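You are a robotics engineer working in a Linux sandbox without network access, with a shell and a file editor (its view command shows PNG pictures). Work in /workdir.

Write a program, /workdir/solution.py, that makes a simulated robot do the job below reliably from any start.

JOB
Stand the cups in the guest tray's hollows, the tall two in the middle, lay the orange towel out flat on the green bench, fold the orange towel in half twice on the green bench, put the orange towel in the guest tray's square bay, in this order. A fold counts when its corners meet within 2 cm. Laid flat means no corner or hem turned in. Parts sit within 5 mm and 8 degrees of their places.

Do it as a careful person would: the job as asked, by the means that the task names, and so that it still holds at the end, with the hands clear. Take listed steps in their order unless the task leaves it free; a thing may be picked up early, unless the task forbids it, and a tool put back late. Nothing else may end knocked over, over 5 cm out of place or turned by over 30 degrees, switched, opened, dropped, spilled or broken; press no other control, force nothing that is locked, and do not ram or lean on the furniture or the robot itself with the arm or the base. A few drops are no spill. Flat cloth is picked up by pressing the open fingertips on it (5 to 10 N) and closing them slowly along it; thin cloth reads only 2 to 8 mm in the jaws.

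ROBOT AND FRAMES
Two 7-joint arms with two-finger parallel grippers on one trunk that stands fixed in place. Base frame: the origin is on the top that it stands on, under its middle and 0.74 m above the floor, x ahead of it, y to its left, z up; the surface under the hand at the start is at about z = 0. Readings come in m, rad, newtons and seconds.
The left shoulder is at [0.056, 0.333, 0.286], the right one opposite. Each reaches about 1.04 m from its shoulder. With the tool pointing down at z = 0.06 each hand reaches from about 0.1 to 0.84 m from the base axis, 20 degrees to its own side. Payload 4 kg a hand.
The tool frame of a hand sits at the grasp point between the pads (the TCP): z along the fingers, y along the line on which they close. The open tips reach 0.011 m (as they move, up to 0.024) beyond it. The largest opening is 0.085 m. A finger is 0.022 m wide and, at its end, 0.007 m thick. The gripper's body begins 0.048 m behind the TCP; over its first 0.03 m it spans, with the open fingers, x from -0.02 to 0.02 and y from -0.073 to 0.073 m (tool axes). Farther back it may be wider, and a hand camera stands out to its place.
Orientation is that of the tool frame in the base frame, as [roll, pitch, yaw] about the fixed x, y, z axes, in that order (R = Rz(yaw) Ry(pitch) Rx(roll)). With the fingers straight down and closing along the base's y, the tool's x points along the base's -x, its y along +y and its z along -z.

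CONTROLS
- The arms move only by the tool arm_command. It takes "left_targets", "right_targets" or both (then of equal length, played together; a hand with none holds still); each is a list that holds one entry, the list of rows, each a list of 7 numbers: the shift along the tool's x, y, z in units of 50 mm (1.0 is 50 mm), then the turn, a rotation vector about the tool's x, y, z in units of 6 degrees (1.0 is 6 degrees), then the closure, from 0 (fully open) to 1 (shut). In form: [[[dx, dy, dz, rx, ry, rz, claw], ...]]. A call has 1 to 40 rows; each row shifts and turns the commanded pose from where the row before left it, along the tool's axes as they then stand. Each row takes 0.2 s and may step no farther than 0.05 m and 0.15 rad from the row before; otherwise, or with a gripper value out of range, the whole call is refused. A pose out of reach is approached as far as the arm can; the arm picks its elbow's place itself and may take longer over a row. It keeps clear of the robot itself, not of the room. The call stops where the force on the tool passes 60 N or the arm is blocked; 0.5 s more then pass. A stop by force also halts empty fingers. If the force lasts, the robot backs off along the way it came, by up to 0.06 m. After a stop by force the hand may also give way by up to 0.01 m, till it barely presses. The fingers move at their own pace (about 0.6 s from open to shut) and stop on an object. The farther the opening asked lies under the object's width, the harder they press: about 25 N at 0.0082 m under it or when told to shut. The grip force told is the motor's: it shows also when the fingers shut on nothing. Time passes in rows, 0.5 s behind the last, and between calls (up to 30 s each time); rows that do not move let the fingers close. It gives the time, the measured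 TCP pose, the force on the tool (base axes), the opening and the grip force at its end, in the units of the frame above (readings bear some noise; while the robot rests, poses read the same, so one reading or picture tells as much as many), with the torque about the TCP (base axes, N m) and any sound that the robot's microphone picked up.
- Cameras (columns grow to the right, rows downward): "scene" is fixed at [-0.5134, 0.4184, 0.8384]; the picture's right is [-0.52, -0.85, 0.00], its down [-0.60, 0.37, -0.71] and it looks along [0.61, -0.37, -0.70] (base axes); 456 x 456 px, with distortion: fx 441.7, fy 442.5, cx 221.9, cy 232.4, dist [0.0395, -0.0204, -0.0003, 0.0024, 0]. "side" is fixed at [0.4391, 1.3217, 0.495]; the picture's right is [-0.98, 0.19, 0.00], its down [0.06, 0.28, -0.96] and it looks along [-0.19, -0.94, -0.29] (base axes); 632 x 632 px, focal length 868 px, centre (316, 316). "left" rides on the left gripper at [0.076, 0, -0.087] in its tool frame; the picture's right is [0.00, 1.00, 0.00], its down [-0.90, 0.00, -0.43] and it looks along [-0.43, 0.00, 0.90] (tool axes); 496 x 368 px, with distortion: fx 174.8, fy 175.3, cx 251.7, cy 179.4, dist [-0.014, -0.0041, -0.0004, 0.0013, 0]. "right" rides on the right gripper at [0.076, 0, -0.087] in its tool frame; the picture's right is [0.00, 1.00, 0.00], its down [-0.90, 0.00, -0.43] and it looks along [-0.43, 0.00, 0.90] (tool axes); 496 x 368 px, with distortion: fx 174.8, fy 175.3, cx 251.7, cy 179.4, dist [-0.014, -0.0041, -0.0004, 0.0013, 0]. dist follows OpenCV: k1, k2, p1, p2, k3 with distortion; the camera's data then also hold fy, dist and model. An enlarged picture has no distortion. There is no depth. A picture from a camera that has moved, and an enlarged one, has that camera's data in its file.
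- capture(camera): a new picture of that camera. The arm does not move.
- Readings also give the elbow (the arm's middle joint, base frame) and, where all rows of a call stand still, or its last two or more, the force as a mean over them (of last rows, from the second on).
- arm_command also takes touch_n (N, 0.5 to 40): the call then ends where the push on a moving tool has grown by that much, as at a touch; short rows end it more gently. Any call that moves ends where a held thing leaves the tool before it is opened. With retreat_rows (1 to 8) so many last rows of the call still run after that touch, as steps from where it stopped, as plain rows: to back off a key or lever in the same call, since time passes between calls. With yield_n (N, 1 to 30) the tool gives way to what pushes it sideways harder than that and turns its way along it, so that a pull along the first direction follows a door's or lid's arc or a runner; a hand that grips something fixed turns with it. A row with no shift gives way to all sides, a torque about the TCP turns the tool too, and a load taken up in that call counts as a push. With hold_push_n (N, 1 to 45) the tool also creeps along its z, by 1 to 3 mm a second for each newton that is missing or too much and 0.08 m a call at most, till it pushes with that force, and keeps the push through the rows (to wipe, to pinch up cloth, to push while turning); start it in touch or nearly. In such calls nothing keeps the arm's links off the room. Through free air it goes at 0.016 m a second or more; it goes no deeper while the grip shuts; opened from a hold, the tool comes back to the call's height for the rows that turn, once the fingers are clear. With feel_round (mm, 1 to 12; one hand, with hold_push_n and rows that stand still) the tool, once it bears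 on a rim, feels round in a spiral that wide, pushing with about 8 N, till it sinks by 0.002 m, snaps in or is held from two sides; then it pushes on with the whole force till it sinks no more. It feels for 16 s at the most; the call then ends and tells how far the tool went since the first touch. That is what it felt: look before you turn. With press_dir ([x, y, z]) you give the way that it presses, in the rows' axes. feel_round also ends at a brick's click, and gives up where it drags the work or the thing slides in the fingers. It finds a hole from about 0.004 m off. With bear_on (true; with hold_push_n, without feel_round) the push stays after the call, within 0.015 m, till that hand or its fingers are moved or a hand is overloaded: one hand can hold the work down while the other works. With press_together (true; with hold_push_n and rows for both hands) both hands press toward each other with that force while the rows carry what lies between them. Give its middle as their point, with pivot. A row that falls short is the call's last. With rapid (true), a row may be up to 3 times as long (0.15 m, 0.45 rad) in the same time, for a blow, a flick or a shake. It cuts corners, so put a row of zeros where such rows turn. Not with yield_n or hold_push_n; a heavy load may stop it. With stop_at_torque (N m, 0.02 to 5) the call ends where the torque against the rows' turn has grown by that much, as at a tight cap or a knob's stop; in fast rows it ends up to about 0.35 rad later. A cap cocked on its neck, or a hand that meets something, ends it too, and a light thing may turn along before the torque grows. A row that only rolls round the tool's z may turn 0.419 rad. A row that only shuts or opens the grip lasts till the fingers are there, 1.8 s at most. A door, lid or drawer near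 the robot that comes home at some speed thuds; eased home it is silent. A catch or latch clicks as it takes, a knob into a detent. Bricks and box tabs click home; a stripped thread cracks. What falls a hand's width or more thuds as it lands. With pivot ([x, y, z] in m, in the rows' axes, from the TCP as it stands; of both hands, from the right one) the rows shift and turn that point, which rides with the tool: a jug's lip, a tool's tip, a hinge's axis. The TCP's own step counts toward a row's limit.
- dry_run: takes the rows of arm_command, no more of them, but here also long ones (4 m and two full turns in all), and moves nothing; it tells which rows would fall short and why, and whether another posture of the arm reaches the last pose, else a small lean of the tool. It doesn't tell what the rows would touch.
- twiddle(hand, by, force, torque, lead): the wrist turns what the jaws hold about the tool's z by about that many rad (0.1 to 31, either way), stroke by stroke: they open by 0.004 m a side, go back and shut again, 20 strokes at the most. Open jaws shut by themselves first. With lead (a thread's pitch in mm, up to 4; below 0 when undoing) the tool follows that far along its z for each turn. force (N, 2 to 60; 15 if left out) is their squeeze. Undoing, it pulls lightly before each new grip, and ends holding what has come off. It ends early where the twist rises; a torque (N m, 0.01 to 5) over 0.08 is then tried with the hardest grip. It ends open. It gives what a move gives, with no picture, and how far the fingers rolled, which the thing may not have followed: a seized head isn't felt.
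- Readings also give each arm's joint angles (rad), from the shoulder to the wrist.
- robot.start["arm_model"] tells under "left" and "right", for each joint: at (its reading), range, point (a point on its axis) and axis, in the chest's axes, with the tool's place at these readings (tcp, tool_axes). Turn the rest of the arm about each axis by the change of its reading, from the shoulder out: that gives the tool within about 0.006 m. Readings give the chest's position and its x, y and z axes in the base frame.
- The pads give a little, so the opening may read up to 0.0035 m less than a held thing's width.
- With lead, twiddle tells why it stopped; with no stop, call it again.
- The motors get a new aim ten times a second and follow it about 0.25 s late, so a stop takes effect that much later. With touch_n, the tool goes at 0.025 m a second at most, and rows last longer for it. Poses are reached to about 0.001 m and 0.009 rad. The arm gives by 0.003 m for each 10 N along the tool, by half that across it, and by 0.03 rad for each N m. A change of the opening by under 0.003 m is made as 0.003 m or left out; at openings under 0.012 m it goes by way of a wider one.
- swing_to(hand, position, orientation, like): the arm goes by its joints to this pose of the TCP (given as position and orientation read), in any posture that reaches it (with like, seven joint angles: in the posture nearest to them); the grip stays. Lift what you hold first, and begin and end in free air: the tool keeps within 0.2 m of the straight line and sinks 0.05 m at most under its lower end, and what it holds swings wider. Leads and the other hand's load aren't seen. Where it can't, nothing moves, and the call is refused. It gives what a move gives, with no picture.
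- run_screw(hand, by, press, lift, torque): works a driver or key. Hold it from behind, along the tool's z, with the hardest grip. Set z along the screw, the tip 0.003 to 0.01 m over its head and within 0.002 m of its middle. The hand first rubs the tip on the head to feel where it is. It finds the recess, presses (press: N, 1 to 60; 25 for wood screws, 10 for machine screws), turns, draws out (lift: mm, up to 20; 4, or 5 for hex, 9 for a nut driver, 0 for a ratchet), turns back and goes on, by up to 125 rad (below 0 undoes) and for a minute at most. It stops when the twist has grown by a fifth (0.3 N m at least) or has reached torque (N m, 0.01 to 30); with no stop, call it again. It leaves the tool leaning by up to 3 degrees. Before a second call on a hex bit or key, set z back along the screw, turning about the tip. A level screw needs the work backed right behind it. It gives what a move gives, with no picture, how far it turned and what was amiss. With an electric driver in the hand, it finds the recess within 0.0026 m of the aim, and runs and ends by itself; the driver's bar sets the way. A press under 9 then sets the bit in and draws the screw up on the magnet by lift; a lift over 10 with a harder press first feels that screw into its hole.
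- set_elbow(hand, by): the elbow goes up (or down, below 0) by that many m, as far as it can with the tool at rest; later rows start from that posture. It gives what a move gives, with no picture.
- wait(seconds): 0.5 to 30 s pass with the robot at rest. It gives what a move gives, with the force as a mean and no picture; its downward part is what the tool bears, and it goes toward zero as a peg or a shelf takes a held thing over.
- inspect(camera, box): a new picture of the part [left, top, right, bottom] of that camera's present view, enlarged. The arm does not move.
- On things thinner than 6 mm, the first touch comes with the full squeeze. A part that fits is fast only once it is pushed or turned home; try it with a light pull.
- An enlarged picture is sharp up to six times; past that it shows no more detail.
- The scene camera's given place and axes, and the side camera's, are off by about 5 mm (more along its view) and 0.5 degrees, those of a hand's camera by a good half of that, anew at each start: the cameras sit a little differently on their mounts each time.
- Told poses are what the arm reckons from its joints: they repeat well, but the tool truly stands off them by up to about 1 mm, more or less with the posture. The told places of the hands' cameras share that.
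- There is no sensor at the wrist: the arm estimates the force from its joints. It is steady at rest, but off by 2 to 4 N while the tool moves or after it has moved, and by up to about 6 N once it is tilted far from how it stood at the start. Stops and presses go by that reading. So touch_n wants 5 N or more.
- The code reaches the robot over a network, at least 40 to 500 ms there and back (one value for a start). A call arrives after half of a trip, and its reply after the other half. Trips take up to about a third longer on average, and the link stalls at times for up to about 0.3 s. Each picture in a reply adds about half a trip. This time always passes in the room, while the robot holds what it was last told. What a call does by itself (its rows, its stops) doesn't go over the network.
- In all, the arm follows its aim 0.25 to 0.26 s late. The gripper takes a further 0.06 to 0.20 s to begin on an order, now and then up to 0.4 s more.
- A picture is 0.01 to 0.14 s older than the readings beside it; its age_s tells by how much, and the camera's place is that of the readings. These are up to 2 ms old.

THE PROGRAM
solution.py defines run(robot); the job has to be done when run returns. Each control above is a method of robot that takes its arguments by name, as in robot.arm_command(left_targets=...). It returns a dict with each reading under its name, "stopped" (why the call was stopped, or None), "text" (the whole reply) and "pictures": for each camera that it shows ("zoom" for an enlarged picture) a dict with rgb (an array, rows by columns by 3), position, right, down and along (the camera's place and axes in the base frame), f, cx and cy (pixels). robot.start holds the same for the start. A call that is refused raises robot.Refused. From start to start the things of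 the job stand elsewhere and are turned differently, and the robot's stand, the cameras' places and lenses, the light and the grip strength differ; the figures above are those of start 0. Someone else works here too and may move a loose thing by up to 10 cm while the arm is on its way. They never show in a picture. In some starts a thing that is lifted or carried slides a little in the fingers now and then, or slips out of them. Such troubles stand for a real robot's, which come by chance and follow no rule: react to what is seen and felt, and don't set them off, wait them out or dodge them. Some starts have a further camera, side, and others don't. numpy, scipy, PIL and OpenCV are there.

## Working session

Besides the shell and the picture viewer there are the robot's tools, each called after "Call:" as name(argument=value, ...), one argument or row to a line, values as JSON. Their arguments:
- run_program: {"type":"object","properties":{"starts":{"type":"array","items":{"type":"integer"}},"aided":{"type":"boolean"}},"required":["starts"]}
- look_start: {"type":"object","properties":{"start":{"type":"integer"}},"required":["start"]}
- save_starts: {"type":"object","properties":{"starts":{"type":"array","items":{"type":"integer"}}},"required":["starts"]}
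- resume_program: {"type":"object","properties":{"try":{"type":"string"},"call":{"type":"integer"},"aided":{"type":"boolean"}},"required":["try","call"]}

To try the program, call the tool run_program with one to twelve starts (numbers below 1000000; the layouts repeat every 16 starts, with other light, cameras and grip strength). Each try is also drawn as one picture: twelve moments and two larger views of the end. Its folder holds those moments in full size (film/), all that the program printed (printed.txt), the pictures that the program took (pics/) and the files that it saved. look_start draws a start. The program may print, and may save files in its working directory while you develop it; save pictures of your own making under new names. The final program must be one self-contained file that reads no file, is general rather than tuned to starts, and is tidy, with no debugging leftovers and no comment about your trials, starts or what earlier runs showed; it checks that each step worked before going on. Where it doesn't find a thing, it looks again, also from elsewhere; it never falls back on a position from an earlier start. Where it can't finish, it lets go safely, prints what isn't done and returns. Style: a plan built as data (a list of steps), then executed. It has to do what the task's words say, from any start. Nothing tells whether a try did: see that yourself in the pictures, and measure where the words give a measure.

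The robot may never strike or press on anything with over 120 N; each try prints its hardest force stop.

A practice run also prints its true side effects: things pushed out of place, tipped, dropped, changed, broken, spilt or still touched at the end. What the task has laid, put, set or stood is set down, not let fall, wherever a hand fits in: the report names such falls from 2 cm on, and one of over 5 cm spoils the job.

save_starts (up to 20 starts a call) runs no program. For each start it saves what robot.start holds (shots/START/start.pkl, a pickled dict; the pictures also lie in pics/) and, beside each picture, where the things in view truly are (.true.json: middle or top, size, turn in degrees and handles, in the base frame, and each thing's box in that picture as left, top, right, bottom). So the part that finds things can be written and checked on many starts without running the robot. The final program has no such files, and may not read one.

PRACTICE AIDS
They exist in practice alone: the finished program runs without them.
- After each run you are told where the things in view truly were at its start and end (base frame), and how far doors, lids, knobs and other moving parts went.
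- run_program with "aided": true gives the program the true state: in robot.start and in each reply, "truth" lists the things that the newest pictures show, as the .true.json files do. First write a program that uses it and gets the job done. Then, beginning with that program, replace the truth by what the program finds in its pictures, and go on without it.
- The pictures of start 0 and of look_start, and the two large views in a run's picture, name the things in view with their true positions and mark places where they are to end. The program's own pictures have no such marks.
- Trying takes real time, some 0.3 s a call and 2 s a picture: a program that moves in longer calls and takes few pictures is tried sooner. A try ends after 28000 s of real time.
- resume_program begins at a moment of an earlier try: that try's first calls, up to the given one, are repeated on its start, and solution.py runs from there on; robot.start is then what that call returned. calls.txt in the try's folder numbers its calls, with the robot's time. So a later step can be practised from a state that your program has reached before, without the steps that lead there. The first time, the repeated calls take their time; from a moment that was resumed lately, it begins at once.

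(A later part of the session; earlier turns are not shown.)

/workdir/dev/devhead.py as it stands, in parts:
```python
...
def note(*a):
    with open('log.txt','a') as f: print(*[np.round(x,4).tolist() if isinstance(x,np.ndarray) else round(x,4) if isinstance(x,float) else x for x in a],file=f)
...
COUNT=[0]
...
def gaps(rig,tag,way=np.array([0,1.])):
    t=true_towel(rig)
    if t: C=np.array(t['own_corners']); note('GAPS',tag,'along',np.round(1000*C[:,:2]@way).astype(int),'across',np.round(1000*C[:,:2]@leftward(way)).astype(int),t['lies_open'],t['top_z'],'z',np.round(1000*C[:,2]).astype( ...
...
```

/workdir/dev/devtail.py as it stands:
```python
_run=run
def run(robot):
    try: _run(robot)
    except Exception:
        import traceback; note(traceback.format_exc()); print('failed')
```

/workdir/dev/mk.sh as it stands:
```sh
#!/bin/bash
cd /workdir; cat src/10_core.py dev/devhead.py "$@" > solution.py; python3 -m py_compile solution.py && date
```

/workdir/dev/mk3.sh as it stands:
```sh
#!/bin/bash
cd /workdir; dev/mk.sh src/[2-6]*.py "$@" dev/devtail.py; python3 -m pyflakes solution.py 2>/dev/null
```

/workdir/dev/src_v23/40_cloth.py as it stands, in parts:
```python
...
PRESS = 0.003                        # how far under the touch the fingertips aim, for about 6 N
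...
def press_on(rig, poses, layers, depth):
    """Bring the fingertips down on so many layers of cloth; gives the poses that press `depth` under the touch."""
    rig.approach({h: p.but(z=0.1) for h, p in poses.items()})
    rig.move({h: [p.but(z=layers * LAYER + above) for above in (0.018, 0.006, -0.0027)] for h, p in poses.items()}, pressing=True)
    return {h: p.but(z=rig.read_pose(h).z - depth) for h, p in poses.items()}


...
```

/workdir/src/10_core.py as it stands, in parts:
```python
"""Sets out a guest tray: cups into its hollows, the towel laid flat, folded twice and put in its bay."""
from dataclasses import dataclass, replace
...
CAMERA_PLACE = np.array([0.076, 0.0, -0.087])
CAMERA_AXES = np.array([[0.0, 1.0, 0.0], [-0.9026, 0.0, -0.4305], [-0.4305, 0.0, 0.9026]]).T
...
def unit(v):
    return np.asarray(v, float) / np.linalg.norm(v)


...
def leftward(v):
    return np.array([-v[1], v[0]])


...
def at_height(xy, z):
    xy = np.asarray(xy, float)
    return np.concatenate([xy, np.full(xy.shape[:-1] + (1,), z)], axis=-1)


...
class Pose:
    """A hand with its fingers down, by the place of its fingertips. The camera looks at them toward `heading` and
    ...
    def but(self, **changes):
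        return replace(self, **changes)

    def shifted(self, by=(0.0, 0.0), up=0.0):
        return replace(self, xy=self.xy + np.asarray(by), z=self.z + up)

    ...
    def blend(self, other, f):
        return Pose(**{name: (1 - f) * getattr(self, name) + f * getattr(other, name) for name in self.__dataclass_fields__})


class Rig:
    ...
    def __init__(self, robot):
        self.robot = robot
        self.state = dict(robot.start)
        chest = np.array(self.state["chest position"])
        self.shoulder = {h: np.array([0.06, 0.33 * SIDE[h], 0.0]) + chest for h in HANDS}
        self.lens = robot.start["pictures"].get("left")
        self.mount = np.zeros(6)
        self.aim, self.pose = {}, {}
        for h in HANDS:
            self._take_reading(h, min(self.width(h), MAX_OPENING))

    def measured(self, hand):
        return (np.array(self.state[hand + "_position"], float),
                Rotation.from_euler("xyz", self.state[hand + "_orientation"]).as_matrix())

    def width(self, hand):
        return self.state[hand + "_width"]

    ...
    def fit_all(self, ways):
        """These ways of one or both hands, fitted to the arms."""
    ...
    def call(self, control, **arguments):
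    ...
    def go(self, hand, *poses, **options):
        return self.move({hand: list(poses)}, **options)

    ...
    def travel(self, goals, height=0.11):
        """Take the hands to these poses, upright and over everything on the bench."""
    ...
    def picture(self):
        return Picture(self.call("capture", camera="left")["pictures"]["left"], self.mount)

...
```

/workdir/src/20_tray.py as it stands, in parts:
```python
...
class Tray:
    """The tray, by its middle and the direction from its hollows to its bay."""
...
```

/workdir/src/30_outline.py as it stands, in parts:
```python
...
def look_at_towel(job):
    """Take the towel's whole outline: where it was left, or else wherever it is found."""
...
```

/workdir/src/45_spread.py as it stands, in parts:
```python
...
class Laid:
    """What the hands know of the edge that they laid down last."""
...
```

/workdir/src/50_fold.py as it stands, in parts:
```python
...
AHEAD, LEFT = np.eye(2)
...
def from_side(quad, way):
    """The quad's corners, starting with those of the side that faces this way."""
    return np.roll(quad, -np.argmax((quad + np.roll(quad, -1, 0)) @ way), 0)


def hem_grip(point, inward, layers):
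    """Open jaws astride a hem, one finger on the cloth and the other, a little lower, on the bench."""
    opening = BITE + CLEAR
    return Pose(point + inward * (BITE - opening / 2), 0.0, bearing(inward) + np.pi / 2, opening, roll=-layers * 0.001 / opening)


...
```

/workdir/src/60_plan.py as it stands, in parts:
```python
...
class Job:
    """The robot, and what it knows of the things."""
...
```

```bash
cd /workdir && cat > dev/xlib.py <<'EOF'

# ---- experiment helpers
def snap(rig,tag,look,half,cam='right'):
    position,axes=rig.measured(cam); lens=rig.lens
    pts=look+half*np.array(list(product((-1,1),(-1,1),(-0.5,0.5))))
    seen=(pts-position-axes@CAMERA_PLACE)@axes@CAMERA_AXES
    px=[lens['cx'],lens['cy']]+lens['f']*seen[:,:2]/np.maximum(seen[:,2:],0.02)
    size=np.array(lens['rgb'].shape[1::-1]); low=np.clip(px.min(0),0,size-40); high=np.clip(px.max(0),low+40,size)
    d=rig.call('inspect',camera=cam,box=[int(v) for v in (*low,*high)])['pictures']['zoom']
    COUNT[0]+=1; im=np.ascontiguousarray(np.asarray(d['rgb'])[...,::-1]); cv2.putText(im,f'{tag} w{1000*rig.width("left"):.1f}',(5,25),0,0.9,(255,0,0),2); cv2.imwrite(f'p{COUNT[0]:02d}_{tag}.png',im)
def quick_job(robot,tray=(0.42,0.23)):
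    job=Job(robot); job.tray=Tray(np.array(tray),0.0)
    for t in robot.start.get('truth',[]):
        if t['name']=='guest tray': job.tray=Tray(np.array(t['centre'][:2]),0.0)
    job.rig.lens=job.rig.picture().data
    return job
EOF
cat > dev/x1.py <<'EOF'
def run(robot):
    job=quick_job(robot); rig=job.rig; job.folds=1; job.towel_left=(np.array([0.415,-0.08]),0.18); job.laid=Laid(job.work,-1,False)
    look_at_towel(job)
    a, b, c, d = from_side(job.towel.quad, LEFT)
    inward = leftward(unit(b - a)); point=a + 0.4 * (b - a)
    grip = hem_grip(point, inward, 2); grip=rig.fit_all({'left':[grip]})['left'][0]
    start=press_on(rig,{'left':grip},2,PRESS)['left']; note('START',start)
    eye=Pose(point+np.array([-0.075,-0.11]),0.045,0.9,lean=-0.6)
    rig.travel({'right':eye.but(z=0.1)}); rig.go('right',eye)
    look=at_height(point+inward*0.02,0.012); snap(rig,'on',look,0.045)
    shut=start.shifted(inward*start.opening/2).but(opening=0.0)
    for f in (0.42,0.56,0.7,0.84,1.0):
        rig.go('left',*[start.blend(shut,g) for g in ([0.14,0.28,0.42] if f<0.5 else [f])],pressing=True); snap(rig,f'c{f}',look,0.045); snap(rig,f'own{f}',look,0.035,'left'); gaps(rig,str(f))
    rig.go('left',*[shut.shifted(up=up) for up in (PRESS,PRESS+0.002,0.01,0.025)]); snap(rig,'up',look+[0,0,0.02],0.045); snap(rig,'ownup',look+[0,0,0.025],0.035,'left'); gaps(rig,'up')
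EOF
dev/mk3.sh dev/xlib.py dev/x1.py
cat > dev/pm.py <<'EOF'
import sys,glob
from PIL import Image
d=sys.argv[1] if len(sys.argv)>1 and sys.argv[1]!='-' else sorted(glob.glob('/workdir/runs/*'))[-1]
n=int(sys.argv[2]) if len(sys.argv)>2 else 5; w=int(sys.argv[3]) if len(sys.argv)>3 else 360; h=w*3//4
fs=sorted(glob.glob(d+'/p*.png')); W=Image.new('RGB',(n*w,h*((len(fs)+n-1)//n)))
for i,f in enumerate(fs):
    im=Image.open(f).convert('RGB'); im.thumbnail((w,h)); W.paste(im,(w*(i%n),h*(i//n)))
W.save('/workdir/tmp/m.png')
EOF
```

```text
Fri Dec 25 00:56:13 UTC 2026
```

Call:
resume_program(
  try="025_start19",
  call=119,
  aided=true,
)

```text
start 19: the program ran to its end; ended at 349 s after 8 calls; force stops 0; side effects: guest towel is still touched; picture: runs/026_start19/film.png
truly, at the start (base frame, m): low tasting cup middle [0.157, 0.306, 0.014], turned 104.0 degrees; tall aroma cup middle [0.23, 0.166, 0.025], turned 24.0 degrees; tall aroma cup middle [0.235, 0.059, 0.025], turned -28.0 degrees; low tasting cup middle [0.072, 0.091, 0.014], turned -93.0 degrees; orange towel middle [0.428, -0.257, 0.017], its own corners [[0.43, -0.169, 0.003], [0.402, -0.239, 0.001], [0.343, -0.33, 0.004], [0.536, -0.221, 0.013]], 25% lying open; green bench top [0.345, -0.195, 0.0], turned -90.0 degrees; guest tray's square bay top [0.452, 0.23, 0.006], turned -90.0 degrees; guest tray middle [0.42, 0.23, 0.009], turned -90.0 degrees
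truly, at the end (base frame, m): low tasting cup middle [0.326, 0.319, 0.024], turned 104.0 degrees; tall aroma cup middle [0.327, 0.257, 0.035], turned 24.0 degrees; tall aroma cup middle [0.326, 0.202, 0.035], turned -28.0 degrees; low tasting cup middle [0.327, 0.142, 0.024], turned -93.0 degrees; orange towel middle [0.421, -0.081, 0.003], its own corners [[0.484, 0.057, 0.001], [0.481, -0.217, 0.004], [0.486, -0.218, 0.005], [0.486, 0.055, 0.003]], 52% lying open; green bench top [0.345, -0.195, 0.0], turned -90.0 degrees; guest tray's square bay top [0.452, 0.23, 0.006], turned -90.0 degrees; guest tray middle [0.42, 0.23, 0.009], turned -90.0 degrees
truly, parts that move: brown carton right wall turns from 90 (shut) to 0 (open) degrees: 2 at the start, 2 to 2 on the way, 2 at the end; brown carton right top flap turns from 90 (shut) to 0 (open) degrees: -0 at the start, -0 to -0 on the way, -0 at the end
failed
```

```bash
cd /workdir; tail -22 runs/026_start19/log.txt | cut -c1-600
```

```text
GAPS 1 along [57, -217, -218, 55] across [-484, -481, -486, -486] 0.52 0.013 z [1, 4, 5, 2]
SIZE [279, 137, 276, 138] [2, 1, 7, 1]
  t 338.6 arm | l [0.4347,0.0468,0.1209] F[-0.3,0.4,0.8] w0.0503 g0.0 ez0.64 q[0.4,0.6,-0.3,1.7,0.2,0.8,2.4] | r [0.3812,-0.4797,0.2313] F[0.4,-0.4,0.2] w0.085 g0.1 ez0.70 q[-0.5,0.2,-0.1,1.9,0.0,1.0,2.0]  
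  t 340.2 arm | l [0.4347,0.0466,0.0228] F[0.3,0.0,3.6] w0.0507 g0.4 ez0.59 q[0.5,0.8,-0.2,1.8,0.2,0.6,2.3] | r [0.3811,-0.4798,0.2314] F[0.4,-0.4,0.1] w0.085 g0.1 ez0.70 q[-0.5,0.2,-0.1,1.9,0.0,1.0,2.0]  
START Pose(xy=array([0.43470543, 0.046     ]), z=np.float64(-0.0013819871569003073), heading=-1.5287189292223502e-09, opening=0.049999999999999996, lean=np.float64(0.0), roll=-0.04)
  t 346.0 arm | l [0.4347,0.0466,0.0228] F[0.7,-0.2,3.7] w0.0507 g0.3 ez0.59 q[0.5,0.8,-0.2,1.8,0.2,0.6,2.3] | r [0.3555,-0.0574,0.111] F[-0.1,-0.2,2.2] w0.085 g0.1 ez0.67 q[0.7,0.4,0.1,2.5,0.5,-0.4,2.9]  
  t 347.1 set | l [0.4347,0.0466,0.0228] F[0.7,-0.1,3.6] w0.0507 g0.5 ez0.59 q[0.5,0.8,-0.2,1.8,0.2,0.6,2.3] | r [0.3555,-0.0574,0.1112] F[0.1,0.1,2.5] w0.085 g0.1 ez0.67 q[0.7,0.4,0.1,2.5,0.5,-0.4,2.9]  {'right hand out of reach, approached as far as the arm can': 'row 1'}
  t 348.5 arm | l [0.4347,0.0466,0.0228] F[0.7,-0.3,3.5] w0.0507 g0.6 ez0.59 q[0.5,0.8,-0.2,1.8,0.2,0.6,2.3] | r [0.3574,-0.0561,0.0924] F[-0.4,-0.3,3.4] w0.085 g0.1 ez0.66 q[0.6,0.5,-0.0,2.5,0.4,-0.5,3.0]  {'right hand out of reach, approached as far as the arm can': 'row 1 (row 1: joint 4, 7 at its end (1 is at the shoulder); short by 0.01 m and 0.0 rad)'}
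Traceback (most recent call last):
  File "solution.py", line 1643, in run
    try: _run(robot)
         ~~~~^^^^^^^
  File "solution.py", line 1635, in run
    rig.travel({'right':eye.but(z=0.1)}); rig.go('right',eye)
                                          ~~~~~~^^^^^^^^^^^^^
  File "solution.py", line 302, in go
    return self.move({hand: list(poses)}, **options)
           ~~~~~~~~~^^^^^^^^^^^^^^^^^^^^^^^^^^^^^^^^
  File "solution.py", line 290, in move
    raise Trouble("an arm did not get to its pose")
<run_path>.Trouble: an arm did not get to its pose
```

```bash
cd /workdir && sed -i 's/eye=Pose(point+np.array(\[-0.075,-0.11\]),0.045,0.9,lean=-0.6)/eye=Pose(point+np.array([-0.105,-0.035]),0.02,0.2,lean=-0.55)/' dev/x1.py && dev/mk3.sh dev/xlib.py dev/x1.py
```

```text
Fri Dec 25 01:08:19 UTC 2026
```

Call:
resume_program(
  try="025_start19",
  call=119,
  aided=true,
)

```text
start 19: the program ran to its end; ended at 364 s after 27 calls; force stops 0; side effects: guest towel is still touched; picture: runs/027_start19/film.png
truly, at the start (base frame, m): low tasting cup middle [0.157, 0.306, 0.014], turned 104.0 degrees; tall aroma cup middle [0.23, 0.166, 0.025], turned 24.0 degrees; tall aroma cup middle [0.235, 0.059, 0.025], turned -28.0 degrees; low tasting cup middle [0.072, 0.091, 0.014], turned -93.0 degrees; orange towel middle [0.428, -0.257, 0.017], its own corners [[0.43, -0.169, 0.003], [0.402, -0.239, 0.001], [0.343, -0.33, 0.004], [0.536, -0.221, 0.013]], 25% lying open; green bench top [0.345, -0.195, 0.0], turned -90.0 degrees; guest tray's square bay top [0.452, 0.23, 0.006], turned -90.0 degrees; guest tray middle [0.42, 0.23, 0.009], turned -90.0 degrees
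truly, at the end (base frame, m): low tasting cup middle [0.326, 0.319, 0.024], turned 104.0 degrees; tall aroma cup middle [0.327, 0.257, 0.035], turned 24.0 degrees; tall aroma cup middle [0.326, 0.202, 0.035], turned -28.0 degrees; low tasting cup middle [0.327, 0.142, 0.024], turned -93.0 degrees; orange towel middle [0.422, -0.082, 0.006], its own corners [[0.479, 0.036, 0.04], [0.482, -0.213, 0.003], [0.487, -0.214, 0.005], [0.48, 0.032, 0.045]], 47% lying open; green bench top [0.345, -0.195, 0.0], turned -90.0 degrees; guest tray's square bay top [0.452, 0.23, 0.006], turned -90.0 degrees; guest tray middle [0.42, 0.23, 0.009], turned -90.0 degrees
```

```bash
cd /workdir; d=$(ls -d runs/* | tail -1); grep -v "^TOWEL" $d/log.txt | cut -c1-130 | tail -22; python3 dev/pm.py - 5 380
```

```text
  t 334.7 arm | l [0.4346,-0.0808,0.3419] F[0.6,-0.2,0.1] w0.085 g0.2 ez0.63 q[0.7,0.6,-0.3,0.9,0.2,1.6,2.3] | r [0.3811,-0.4797,0
GAPS 1 along [57, -217, -218, 55] across [-484, -481, -486, -486] 0.52 0.013 z [1, 4, 5, 2]
SIZE [279, 137, 276, 138] [2, 1, 7, 1]
  t 338.4 arm | l [0.4346,0.0471,0.1211] F[-0.4,-0.3,0.9] w0.0503 g0.0 ez0.64 q[0.4,0.6,-0.3,1.7,0.2,0.8,2.4] | r [0.3812,-0.4797,
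  t 340.0 arm | l [0.4353,0.0467,0.0227] F[-1.7,0.3,4.5] w0.0507 g1.3 ez0.59 q[0.5,0.8,-0.2,1.8,0.2,0.6,2.3] | r [0.3811,-0.4798,0
START Pose(xy=array([0.43471578, 0.046     ]), z=np.float64(-0.001480436365848812), heading=-1.4873105635970774e-08, opening=0.049
  t 345.6 arm | l [0.4353,0.0467,0.0227] F[-1.5,0.1,4.5] w0.0507 g0.9 ez0.59 q[0.5,0.8,-0.2,1.8,0.2,0.6,2.3] | r [0.3246,0.0213,0.
  t 346.7 set | l [0.4353,0.0467,0.0227] F[-1.5,0.3,4.3] w0.0507 g1.1 ez0.59 q[0.5,0.8,-0.2,1.8,0.2,0.6,2.3] | r [0.3246,0.0213,0.
  t 348.1 arm | l [0.4353,0.0467,0.0227] F[-1.5,-0.1,4.4] w0.0507 g1.2 ez0.59 q[0.5,0.8,-0.2,1.8,0.2,0.6,2.3] | r [0.3241,0.0214,0
  t 350.4 arm | l [0.4362,0.0361,0.0254] F[-0.9,2.6,8.7] w0.0269 g0.7 ez0.59 q[0.5,0.8,-0.2,1.8,0.2,0.6,2.3] | r [0.3241,0.0216,0.
GAPS 0.42 along [58, -213, -214, 55] across [-482, -482, -486, -485] 0.49 0.02 z [6, 4, 5, 13]
  t 352.8 arm | l [0.4364,0.0321,0.0257] F[-0.1,1.7,7.7] w0.0203 g0.5 ez0.59 q[0.5,0.8,-0.2,1.8,0.2,0.6,2.3] | r [0.3241,0.0217,0.
GAPS 0.56 along [55, -213, -214, 51] across [-479, -482, -486, -483] 0.49 0.023 z [11, 4, 5, 20]
  t 355.2 arm | l [0.4365,0.0295,0.0265] F[-0.8,3.1,8.6] w0.0129 g1.6 ez0.59 q[0.5,0.8,-0.2,1.8,0.2,0.6,2.3] | r [0.3241,0.0217,0.
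GAPS 0.7 along [51, -213, -214, 46] across [-478, -482, -486, -481] 0.48 0.024 z [14, 4, 5, 23]
  t 357.6 arm | l [0.4366,0.0264,0.0265] F[0.2,2.2,7.4] w0.0109 g17.2 ez0.59 q[0.5,0.8,-0.2,1.7,0.2,0.6,2.3] | r [0.3241,0.0217,0.
GAPS 0.84 along [48, -213, -214, 42] across [-477, -482, -486, -480] 0.47 0.024 z [15, 4, 5, 24]
  t 360.0 arm | l [0.4368,0.0224,0.0265] F[-0.1,3.5,7.5] w0.0101 g28.5 ez0.59 q[0.5,0.8,-0.2,1.7,0.2,0.6,2.3] | r [0.3241,0.0217,0
GAPS 1.0 along [44, -213, -214, 40] across [-477, -482, -487, -478] 0.47 0.024 z [16, 3, 5, 23]
  t 362.6 arm | l [0.4352,0.0221,0.0473] F[0.4,-0.7,-0.7] w0.0101 g29.5 ez0.60 q[0.5,0.7,-0.2,1.7,0.2,0.7,2.3] | r [0.3241,0.0217,
GAPS up along [36, -213, -214, 32] across [-479, -482, -487, -480] 0.47 0.045 z [40, 3, 5, 45]
```

View /workdir/tmp/m.png

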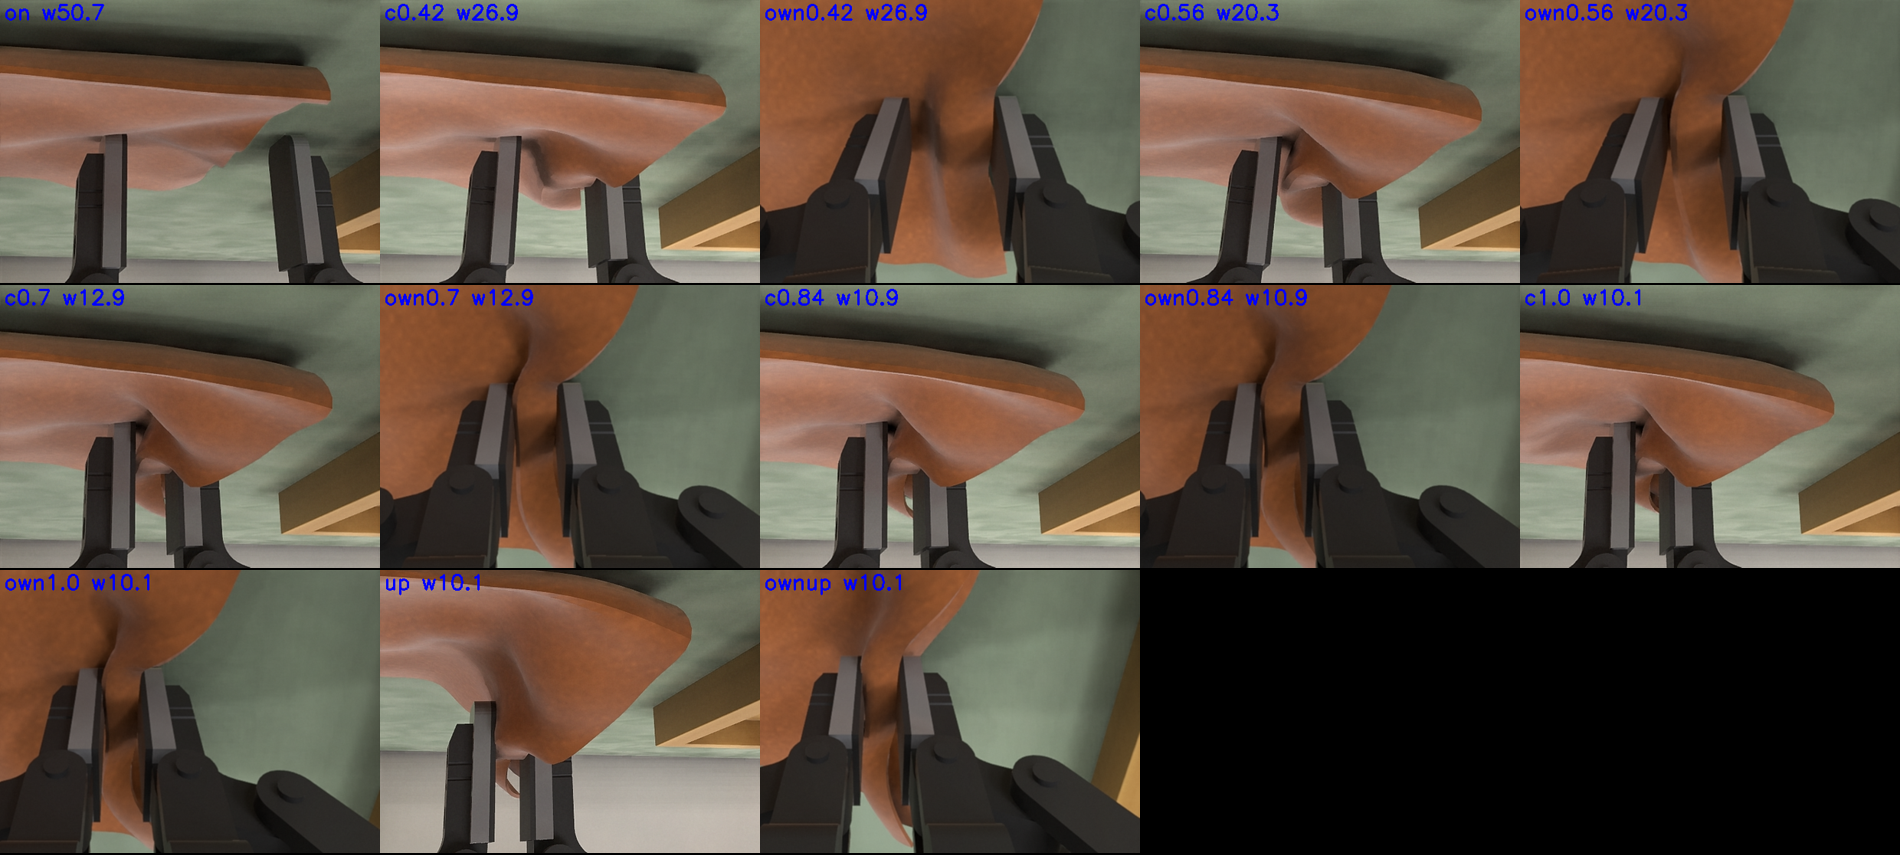

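```bash
cd /workdir && python3 - <<'EOF'
from PIL import Image,ImageDraw
import glob
S=235; rows=[('21',4,12),('26',0,8),('23',0,5),('25',3,7)]
W=Image.new('RGB',(8*S,4*S))
for r,(k,a,b) in enumerate(rows):
    fs=sorted(glob.glob(f'/workdir/runs/025_start{k}/v*_s.png'))[a:b]
    for i,f in enumerate(fs):
        im=Image.open(f).convert('RGB'); ImageDraw.Draw(im).text((2,2),k+' '+f.split('/')[-1][:-4],fill=(0,0,255)); W.paste(im.resize((S,S),Image.LANCZOS),(S*i,S*r))
W.save('/workdir/tmp/m.png')
EOF
grep -A1 -B2 TROUBLE runs/025_start23/log.txt | grep "^  t" | cut -c1-520 | head -4;  grep -B1 TROUBLE runs/025_start2[45]/log.txt | grep "  t" | cut -c1-560
```

```text
  t 311.9 arm | l [0.3797,-0.072,0.1223] F[0.1,0.8,0.6] w0.0344 g0.1 ez0.62 q[1.0,0.7,0.1,1.5,-0.1,1.0,0.7] | r [0.3804,-0.4792,0.2304] F[-0.8,-0.9,0.1] w0.0853 g0.0 ez0.70 q[-0.3,0.2,0.2,1.9,-0.0,1.0,2.1]  
  t 314.6 arm | l [0.3683,-0.0481,0.1183] F[-5.0,30.6,-10.7] w0.0344 g0.0 ez0.63 q[0.9,0.6,0.1,1.7,-0.1,0.8,0.8] | r [0.3383,-0.1914,0.1796] F[5.6,-30.8,9.5] w0.0556 g0.0 ez0.70 q[0.3,0.2,-0.1,2.2,-0.1,0.8,1.2]  {'right hand out of reach, approached as far as the arm can': 'row 10 (row 10: the arm would meet the other arm; short by 0.006 m and 0.0 rad)'}
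  t 318.2 arm | l [0.3796,-0.0723,0.1225] F[0.2,0.3,0.7] w0.0344 g0.0 ez0.62 q[1.0,0.7,0.1,1.5,-0.1,1.0,0.7] | r [0.3928,-0.4625,0.2542] F[-1.1,-0.2,-0.3] w0.0853 g0.0 ez0.70 q[-0.2,0.2,0.1,1.9,0.1,1.1,1.9]  
  t 320.2 arm | l [0.3796,-0.0722,0.1225] F[0.2,0.3,0.7] w0.0344 g0.1 ez0.62 q[1.0,0.7,0.1,1.5,-0.1,1.0,0.7] | r [0.3796,-0.4799,0.2308] F[-0.7,-1.7,0.8] w0.0853 g0.1 ez0.70 q[-0.2,0.2,0.2,1.9,-0.1,1.0,2.1]  
runs/025_start24/log.txt-  t 328.7 arm | l [0.1966,-0.2733,0.0254] F[0.2,0.6,0.8] w0.0 g23.2 ez0.51 q[1.2,1.0,-0.2,1.1,0.2,1.0,0.9] | r [0.3801,-0.4801,0.2306] F[0.2,0.6,-0.2] w0.0852 g0.0 ez0.70 q[-0.6,0.2,-0.1,1.9,0.0,1.0,2.8]  {'left hand out of reach, approached as far as the arm can': "row 13 (row 13: the arm would meet the robot's body; short by 0.009 m and 0.0 rad)"}
runs/025_start25/log.txt-  t 167.3 arm | l [0.1307,0.1922,0.1348] F[0.4,-1.6,1.4] w0.0564 g0.0 ez0.67 q[-2.3,-0.4,-3.1,2.3,-0.1,1.1,3.1] | r [0.3796,-0.4802,0.2317] F[1.5,0.6,-1.4] w0.0852 g0.0 ez0.70 q[-0.1,0.2,0.5,1.9,-0.1,1.0,3.0]  {'left hand out of reach, approached as far as the arm can': 'row 11 (row 11: joint 3, 7 at its end (1 is at the shoulder); short by 0.021 m and 0.07 rad)'}
```

View /workdir/tmp/m.png

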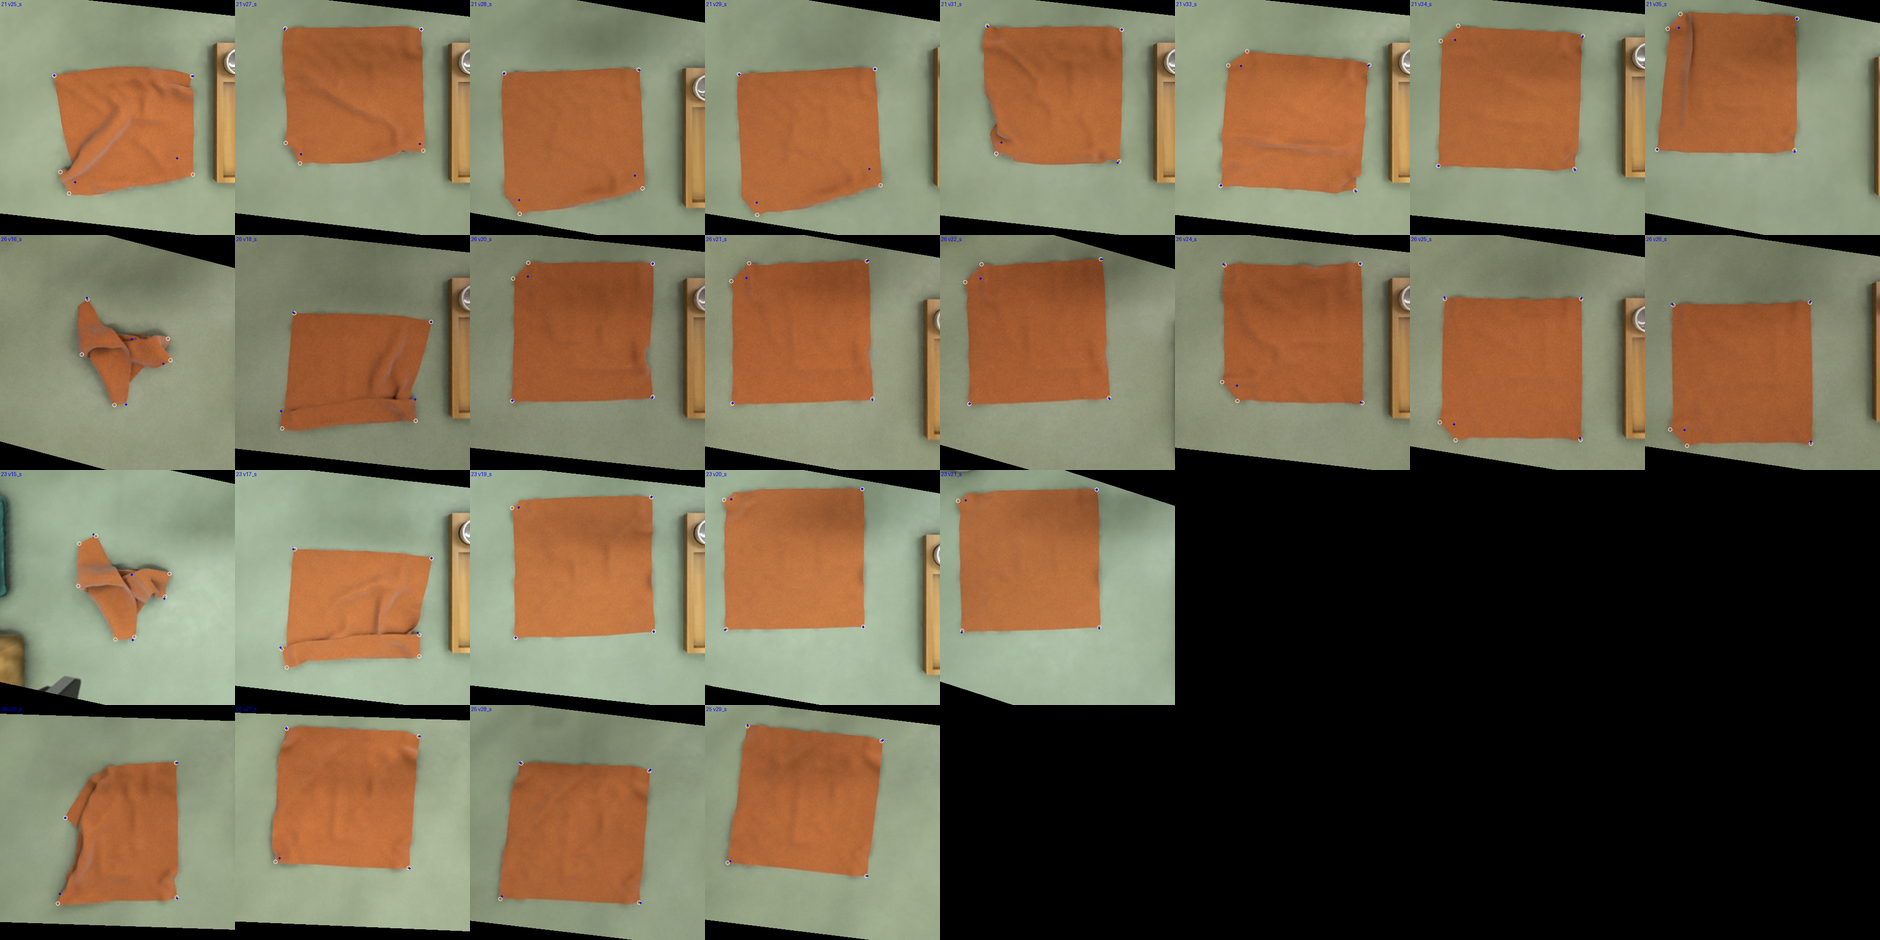

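```bash
cd /workdir && for k in 27 25 22 20 17 24; do echo "== $k"; awk '/DONE lay the towel flat/{f=1} f&&/GAPS 1/{exit} f' runs/025_start$k/log.txt | grep -v "^DONE" | sed 's/ g[0-9.]* ez[0-9.]* q\[[^]]*\]//g' | cut -c1-170 | sed -n '4,9p;12,13p'; grep "^TOWEL s " runs/025_start$k/log.txt | tail -1;  grep "^TOWEL fold1" runs/025_start$k/log.txt | tail -1; done
```

```text
== 27
  t 291.3 arm | l [0.3936,0.0777,0.0475] F[1.1,-1.4,-1.2] w0.0022 | r [0.3914,-0.1515,0.0471] F[-1.3,-1.5,-0.7] w0.0022  
HELD [0.0022, 0.0022]
TOWEL pinched [[0.277, 0.106, 0.001], [0.26, -0.167, 0.003], [0.497, -0.186, 0.005], [0.512, 0.087, 0.001]] 0.87 0.036
  t 294.2 arm | l [0.566,0.0846,0.156] F[-2.0,-2.1,-0.6] w0.0022 | r [0.5654,-0.1451,0.1563] F[-0.7,-0.9,-1.0] w0.0022  
  t 297.8 arm | l [0.3649,0.0845,0.0365] F[0.1,0.1,-1.6] w0.0022 | r [0.3649,-0.1451,0.0354] F[-0.2,-1.7,-0.6] w0.0022  
  t 301.1 arm | l [0.3272,0.0847,0.1334] F[-0.4,-1.2,-2.0] w0.0299 | r [0.3272,-0.1452,0.1331] F[-0.3,-2.1,-1.9] w0.0299  
TOWEL fold1 [[0.48, 0.116, 0.001], [0.501, -0.159, 0.001], [0.475, -0.177, 0.008], [0.485, 0.097, 0.003]] 0.52 0.014
TOWEL s [[0.255, 0.099, 0.001], [0.26, -0.17, 0.003], [0.517, -0.181, 0.007], [0.521, 0.091, 0.001]] 0.95 0.017
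TOWEL fold1 [[0.48, 0.116, 0.001], [0.501, -0.159, 0.001], [0.475, -0.177, 0.008], [0.485, 0.097, 0.003]] 0.52 0.014
== 25
  t 427.4 arm | l [0.3578,0.048,0.0473] F[0.0,-1.5,0.4] w0.0024 | r [0.3334,-0.1845,0.047] F[1.2,0.4,-2.0] w0.0024  
HELD [0.0024, 0.0024]
TOWEL pinched [[0.245, 0.08, 0.001], [0.212, -0.186, 0.001], [0.435, -0.221, 0.012], [0.477, 0.048, 0.001]] 0.84 0.034
  t 430.3 arm | l [0.5462,0.1164,0.1552] F[0.0,-1.4,0.4] w0.0024 | r [0.5461,-0.1175,0.1543] F[0.0,-2.0,-0.5] w0.0024  
  t 433.7 arm | l [0.3449,0.1165,0.0357] F[0.4,-0.3,0.3] w0.0024 | r [0.3455,-0.1182,0.0356] F[-0.2,-1.4,-2.2] w0.0024  
  t 436.9 arm | l [0.3076,0.1169,0.134] F[-0.8,-1.1,-0.5] w0.0303 | r [0.3078,-0.1173,0.134] F[-0.2,-0.7,-2.2] w0.03  
TOWEL fold1 [[0.461, 0.139, 0.001], [0.465, -0.132, 0.012], [0.447, -0.142, 0.021], [0.468, 0.126, 0.003]] 0.5 0.021
TOWEL s [[0.223, 0.082, 0.001], [0.193, -0.183, 0.001], [0.46, -0.217, 0.013], [0.489, 0.052, 0.001]] 0.98 0.013
TOWEL fold1 [[0.461, 0.139, 0.001], [0.465, -0.132, 0.012], [0.447, -0.142, 0.021], [0.468, 0.126, 0.003]] 0.5 0.021
== 22
  t 300.1 arm | l [0.3686,0.0367,0.0476] F[0.3,0.6,-0.6] w0.0024 | r [0.3658,-0.1965,0.0482] F[-1.5,-0.2,0.0] w0.0024  
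HELD [0.0024, 0.0024]
TOWEL pinched [[0.249, 0.057, 0.001], [0.25, -0.213, 0.001], [0.484, -0.22, 0.002], [0.48, 0.048, 0.021]] 0.86 0.036
  t 303.0 arm | l [0.5449,0.0369,0.1558] F[-1.6,-0.4,1.1] w0.0024 | r [0.5445,-0.197,0.1561] F[-1.5,0.7,-0.4] w0.0024  
  t 306.5 arm | l [0.3445,0.037,0.0356] F[1.0,0.1,1.4] w0.0024 | r [0.3449,-0.197,0.0362] F[0.2,-0.7,0.6] w0.0024  
  t 309.8 arm | l [0.3066,0.0363,0.1335] F[-0.4,1.0,0.6] w0.0305 | r [0.3064,-0.196,0.1332] F[-1.5,-0.3,0.4] w0.0305  
TOWEL fold1 [[0.463, 0.058, 0.003], [0.458, -0.218, 0.001], [0.467, -0.219, 0.003], [0.46, 0.049, 0.023]] 0.51 0.023
TOWEL s [[0.227, 0.052, 0.001], [0.231, -0.211, 0.001], [0.493, -0.222, 0.003], [0.491, 0.046, 0.02]] 0.95 0.02
TOWEL fold1 [[0.463, 0.058, 0.003], [0.458, -0.218, 0.001], [0.467, -0.219, 0.003], [0.46, 0.049, 0.023]] 0.51 0.023
== 20
  t 333.3 arm | l [0.3903,0.0334,0.0478] F[-1.2,-0.4,-0.7] w0.002 | r [0.3892,-0.2009,0.0475] F[-1.5,-0.3,0.3] w0.002  
HELD [0.002, 0.002]
TOWEL pinched [[0.274, 0.053, 0.004], [0.275, -0.217, 0.002], [0.509, -0.222, 0.001], [0.504, 0.05, 0.011]] 0.86 0.036
  t 336.0 arm | l [0.5651,0.0364,0.1556] F[-1.7,-0.1,0.5] w0.002 | r [0.5647,-0.1977,0.1558] F[-0.1,1.7,-0.4] w0.002  
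  t 339.5 arm | l [0.3658,0.0371,0.0356] F[-0.9,-1.1,1.0] w0.002 | r [0.3653,-0.1965,0.0363] F[0.5,-0.9,0.8] w0.002  
  t 343.0 arm | l [0.3269,0.0368,0.1333] F[-1.0,-0.3,0.5] w0.03 | r [0.3265,-0.1964,0.1334] F[0.3,0.0,-2.4] w0.03  
TOWEL fold1 [[0.485, 0.056, 0.001], [0.479, -0.215, 0.001], [0.488, -0.218, 0.001], [0.483, 0.054, 0.016]] 0.49 0.016
TOWEL s [[0.248, 0.048, 0.004], [0.257, -0.219, 0.005], [0.52, -0.223, 0.001], [0.513, 0.047, 0.01]] 0.96 0.01
TOWEL fold1 [[0.485, 0.056, 0.001], [0.479, -0.215, 0.001], [0.488, -0.218, 0.001], [0.483, 0.054, 0.016]] 0.49 0.016
== 17
  t 416.3 arm | l [0.3938,0.0426,0.0482] F[0.9,-2.1,1.2] w0.0023 | r [0.3988,-0.1916,0.047] F[0.4,-0.3,-0.2] w0.0023  
HELD [0.0023, 0.0023]
TOWEL pinched [[0.28, -0.211, 0.001], [0.279, 0.058, 0.001], [0.504, 0.069, 0.001], [0.514, -0.204, 0.001]] 0.84 0.036
  t 419.3 arm | l [0.5654,0.0376,0.1561] F[0.1,-2.6,0.7] w0.0023 | r [0.5653,-0.1955,0.1559] F[-0.4,-0.1,-0.1] w0.0023  
  t 422.8 arm | l [0.3651,0.0373,0.0351] F[1.2,-2.1,0.9] w0.0023 | r [0.3642,-0.1963,0.0357] F[1.1,0.0,0.4] w0.0023  
  t 426.1 arm | l [0.3267,0.0371,0.1336] F[0.5,-1.0,0.7] w0.0304 | r [0.3274,-0.1961,0.1334] F[-0.3,-0.3,-1.2] w0.03  
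TOWEL fold1 [[0.478, -0.22, 0.003], [0.491, 0.05, 0.001], [0.484, 0.059, 0.001], [0.484, -0.21, 0.002]] 0.51 0.014
TOWEL s [[0.26, -0.215, 0.001], [0.259, 0.056, 0.001], [0.523, 0.065, 0.001], [0.52, -0.207, 0.001]] 0.97 0.013
TOWEL fold1 [[0.478, -0.22, 0.003], [0.491, 0.05, 0.001], [0.484, 0.059, 0.001], [0.484, -0.21, 0.002]] 0.51 0.014
== 24
  t 349.1 arm | l [0.3092,-0.0515,0.0241] F[-1.9,1.9,8.7] w0.0368 | r [0.302,-0.2806,0.0256] F[0.5,-0.3,18.9] w0.0372  
  t 352.8 arm | l [0.3087,-0.0508,0.0478] F[-0.6,0.6,-0.9] w0.0024 | r [0.3015,-0.2798,0.0485] F[0.3,0.6,0.5] w0.002  
HELD [0.0024, 0.002]
TOWEL pinched [[0.19, -0.031, 0.001], [0.183, -0.304, 0.001], [0.41, -0.315, 0.007], [0.425, -0.045, 0.006]] 0.84 0.037
  t 356.8 arm | l [0.5644,0.0388,0.1568] F[-1.0,1.0,0.0] w0.0024 | r [0.5656,-0.1965,0.1563] F[-1.0,-1.5,0.0] w0.002  
  t 360.2 arm | l [0.3646,0.039,0.0369] F[-0.1,1.1,1.3] w0.0024 | r [0.365,-0.1962,0.0368] F[1.9,0.0,0.3] w0.002  
  t 376.0 arm | l [0.4461,-0.0753,0.3355] F[-1.5,-0.1,0.3] w0.0844 | r [0.3791,-0.4795,0.2312] F[1.4,0.0,-0.7] w0.0852  
  t 377.1 arm | l [0.4499,-0.0787,0.3409] F[-0.4,-0.4,0.4] w0.0844 | r [0.3791,-0.4795,0.2312] F[1.4,0.1,-0.7] w0.0852  
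TOWEL s [[0.168, -0.032, 0.001], [0.161, -0.304, 0.001], [0.434, -0.31, 0.007], [0.439, -0.041, 0.006]] 0.98 0.009
TOWEL fold1 [[0.48, 0.055, 0.001], [0.466, -0.221, 0.001], [0.466, -0.228, 0.005], [0.485, 0.045, 0.008]] 0.51 0.014
```

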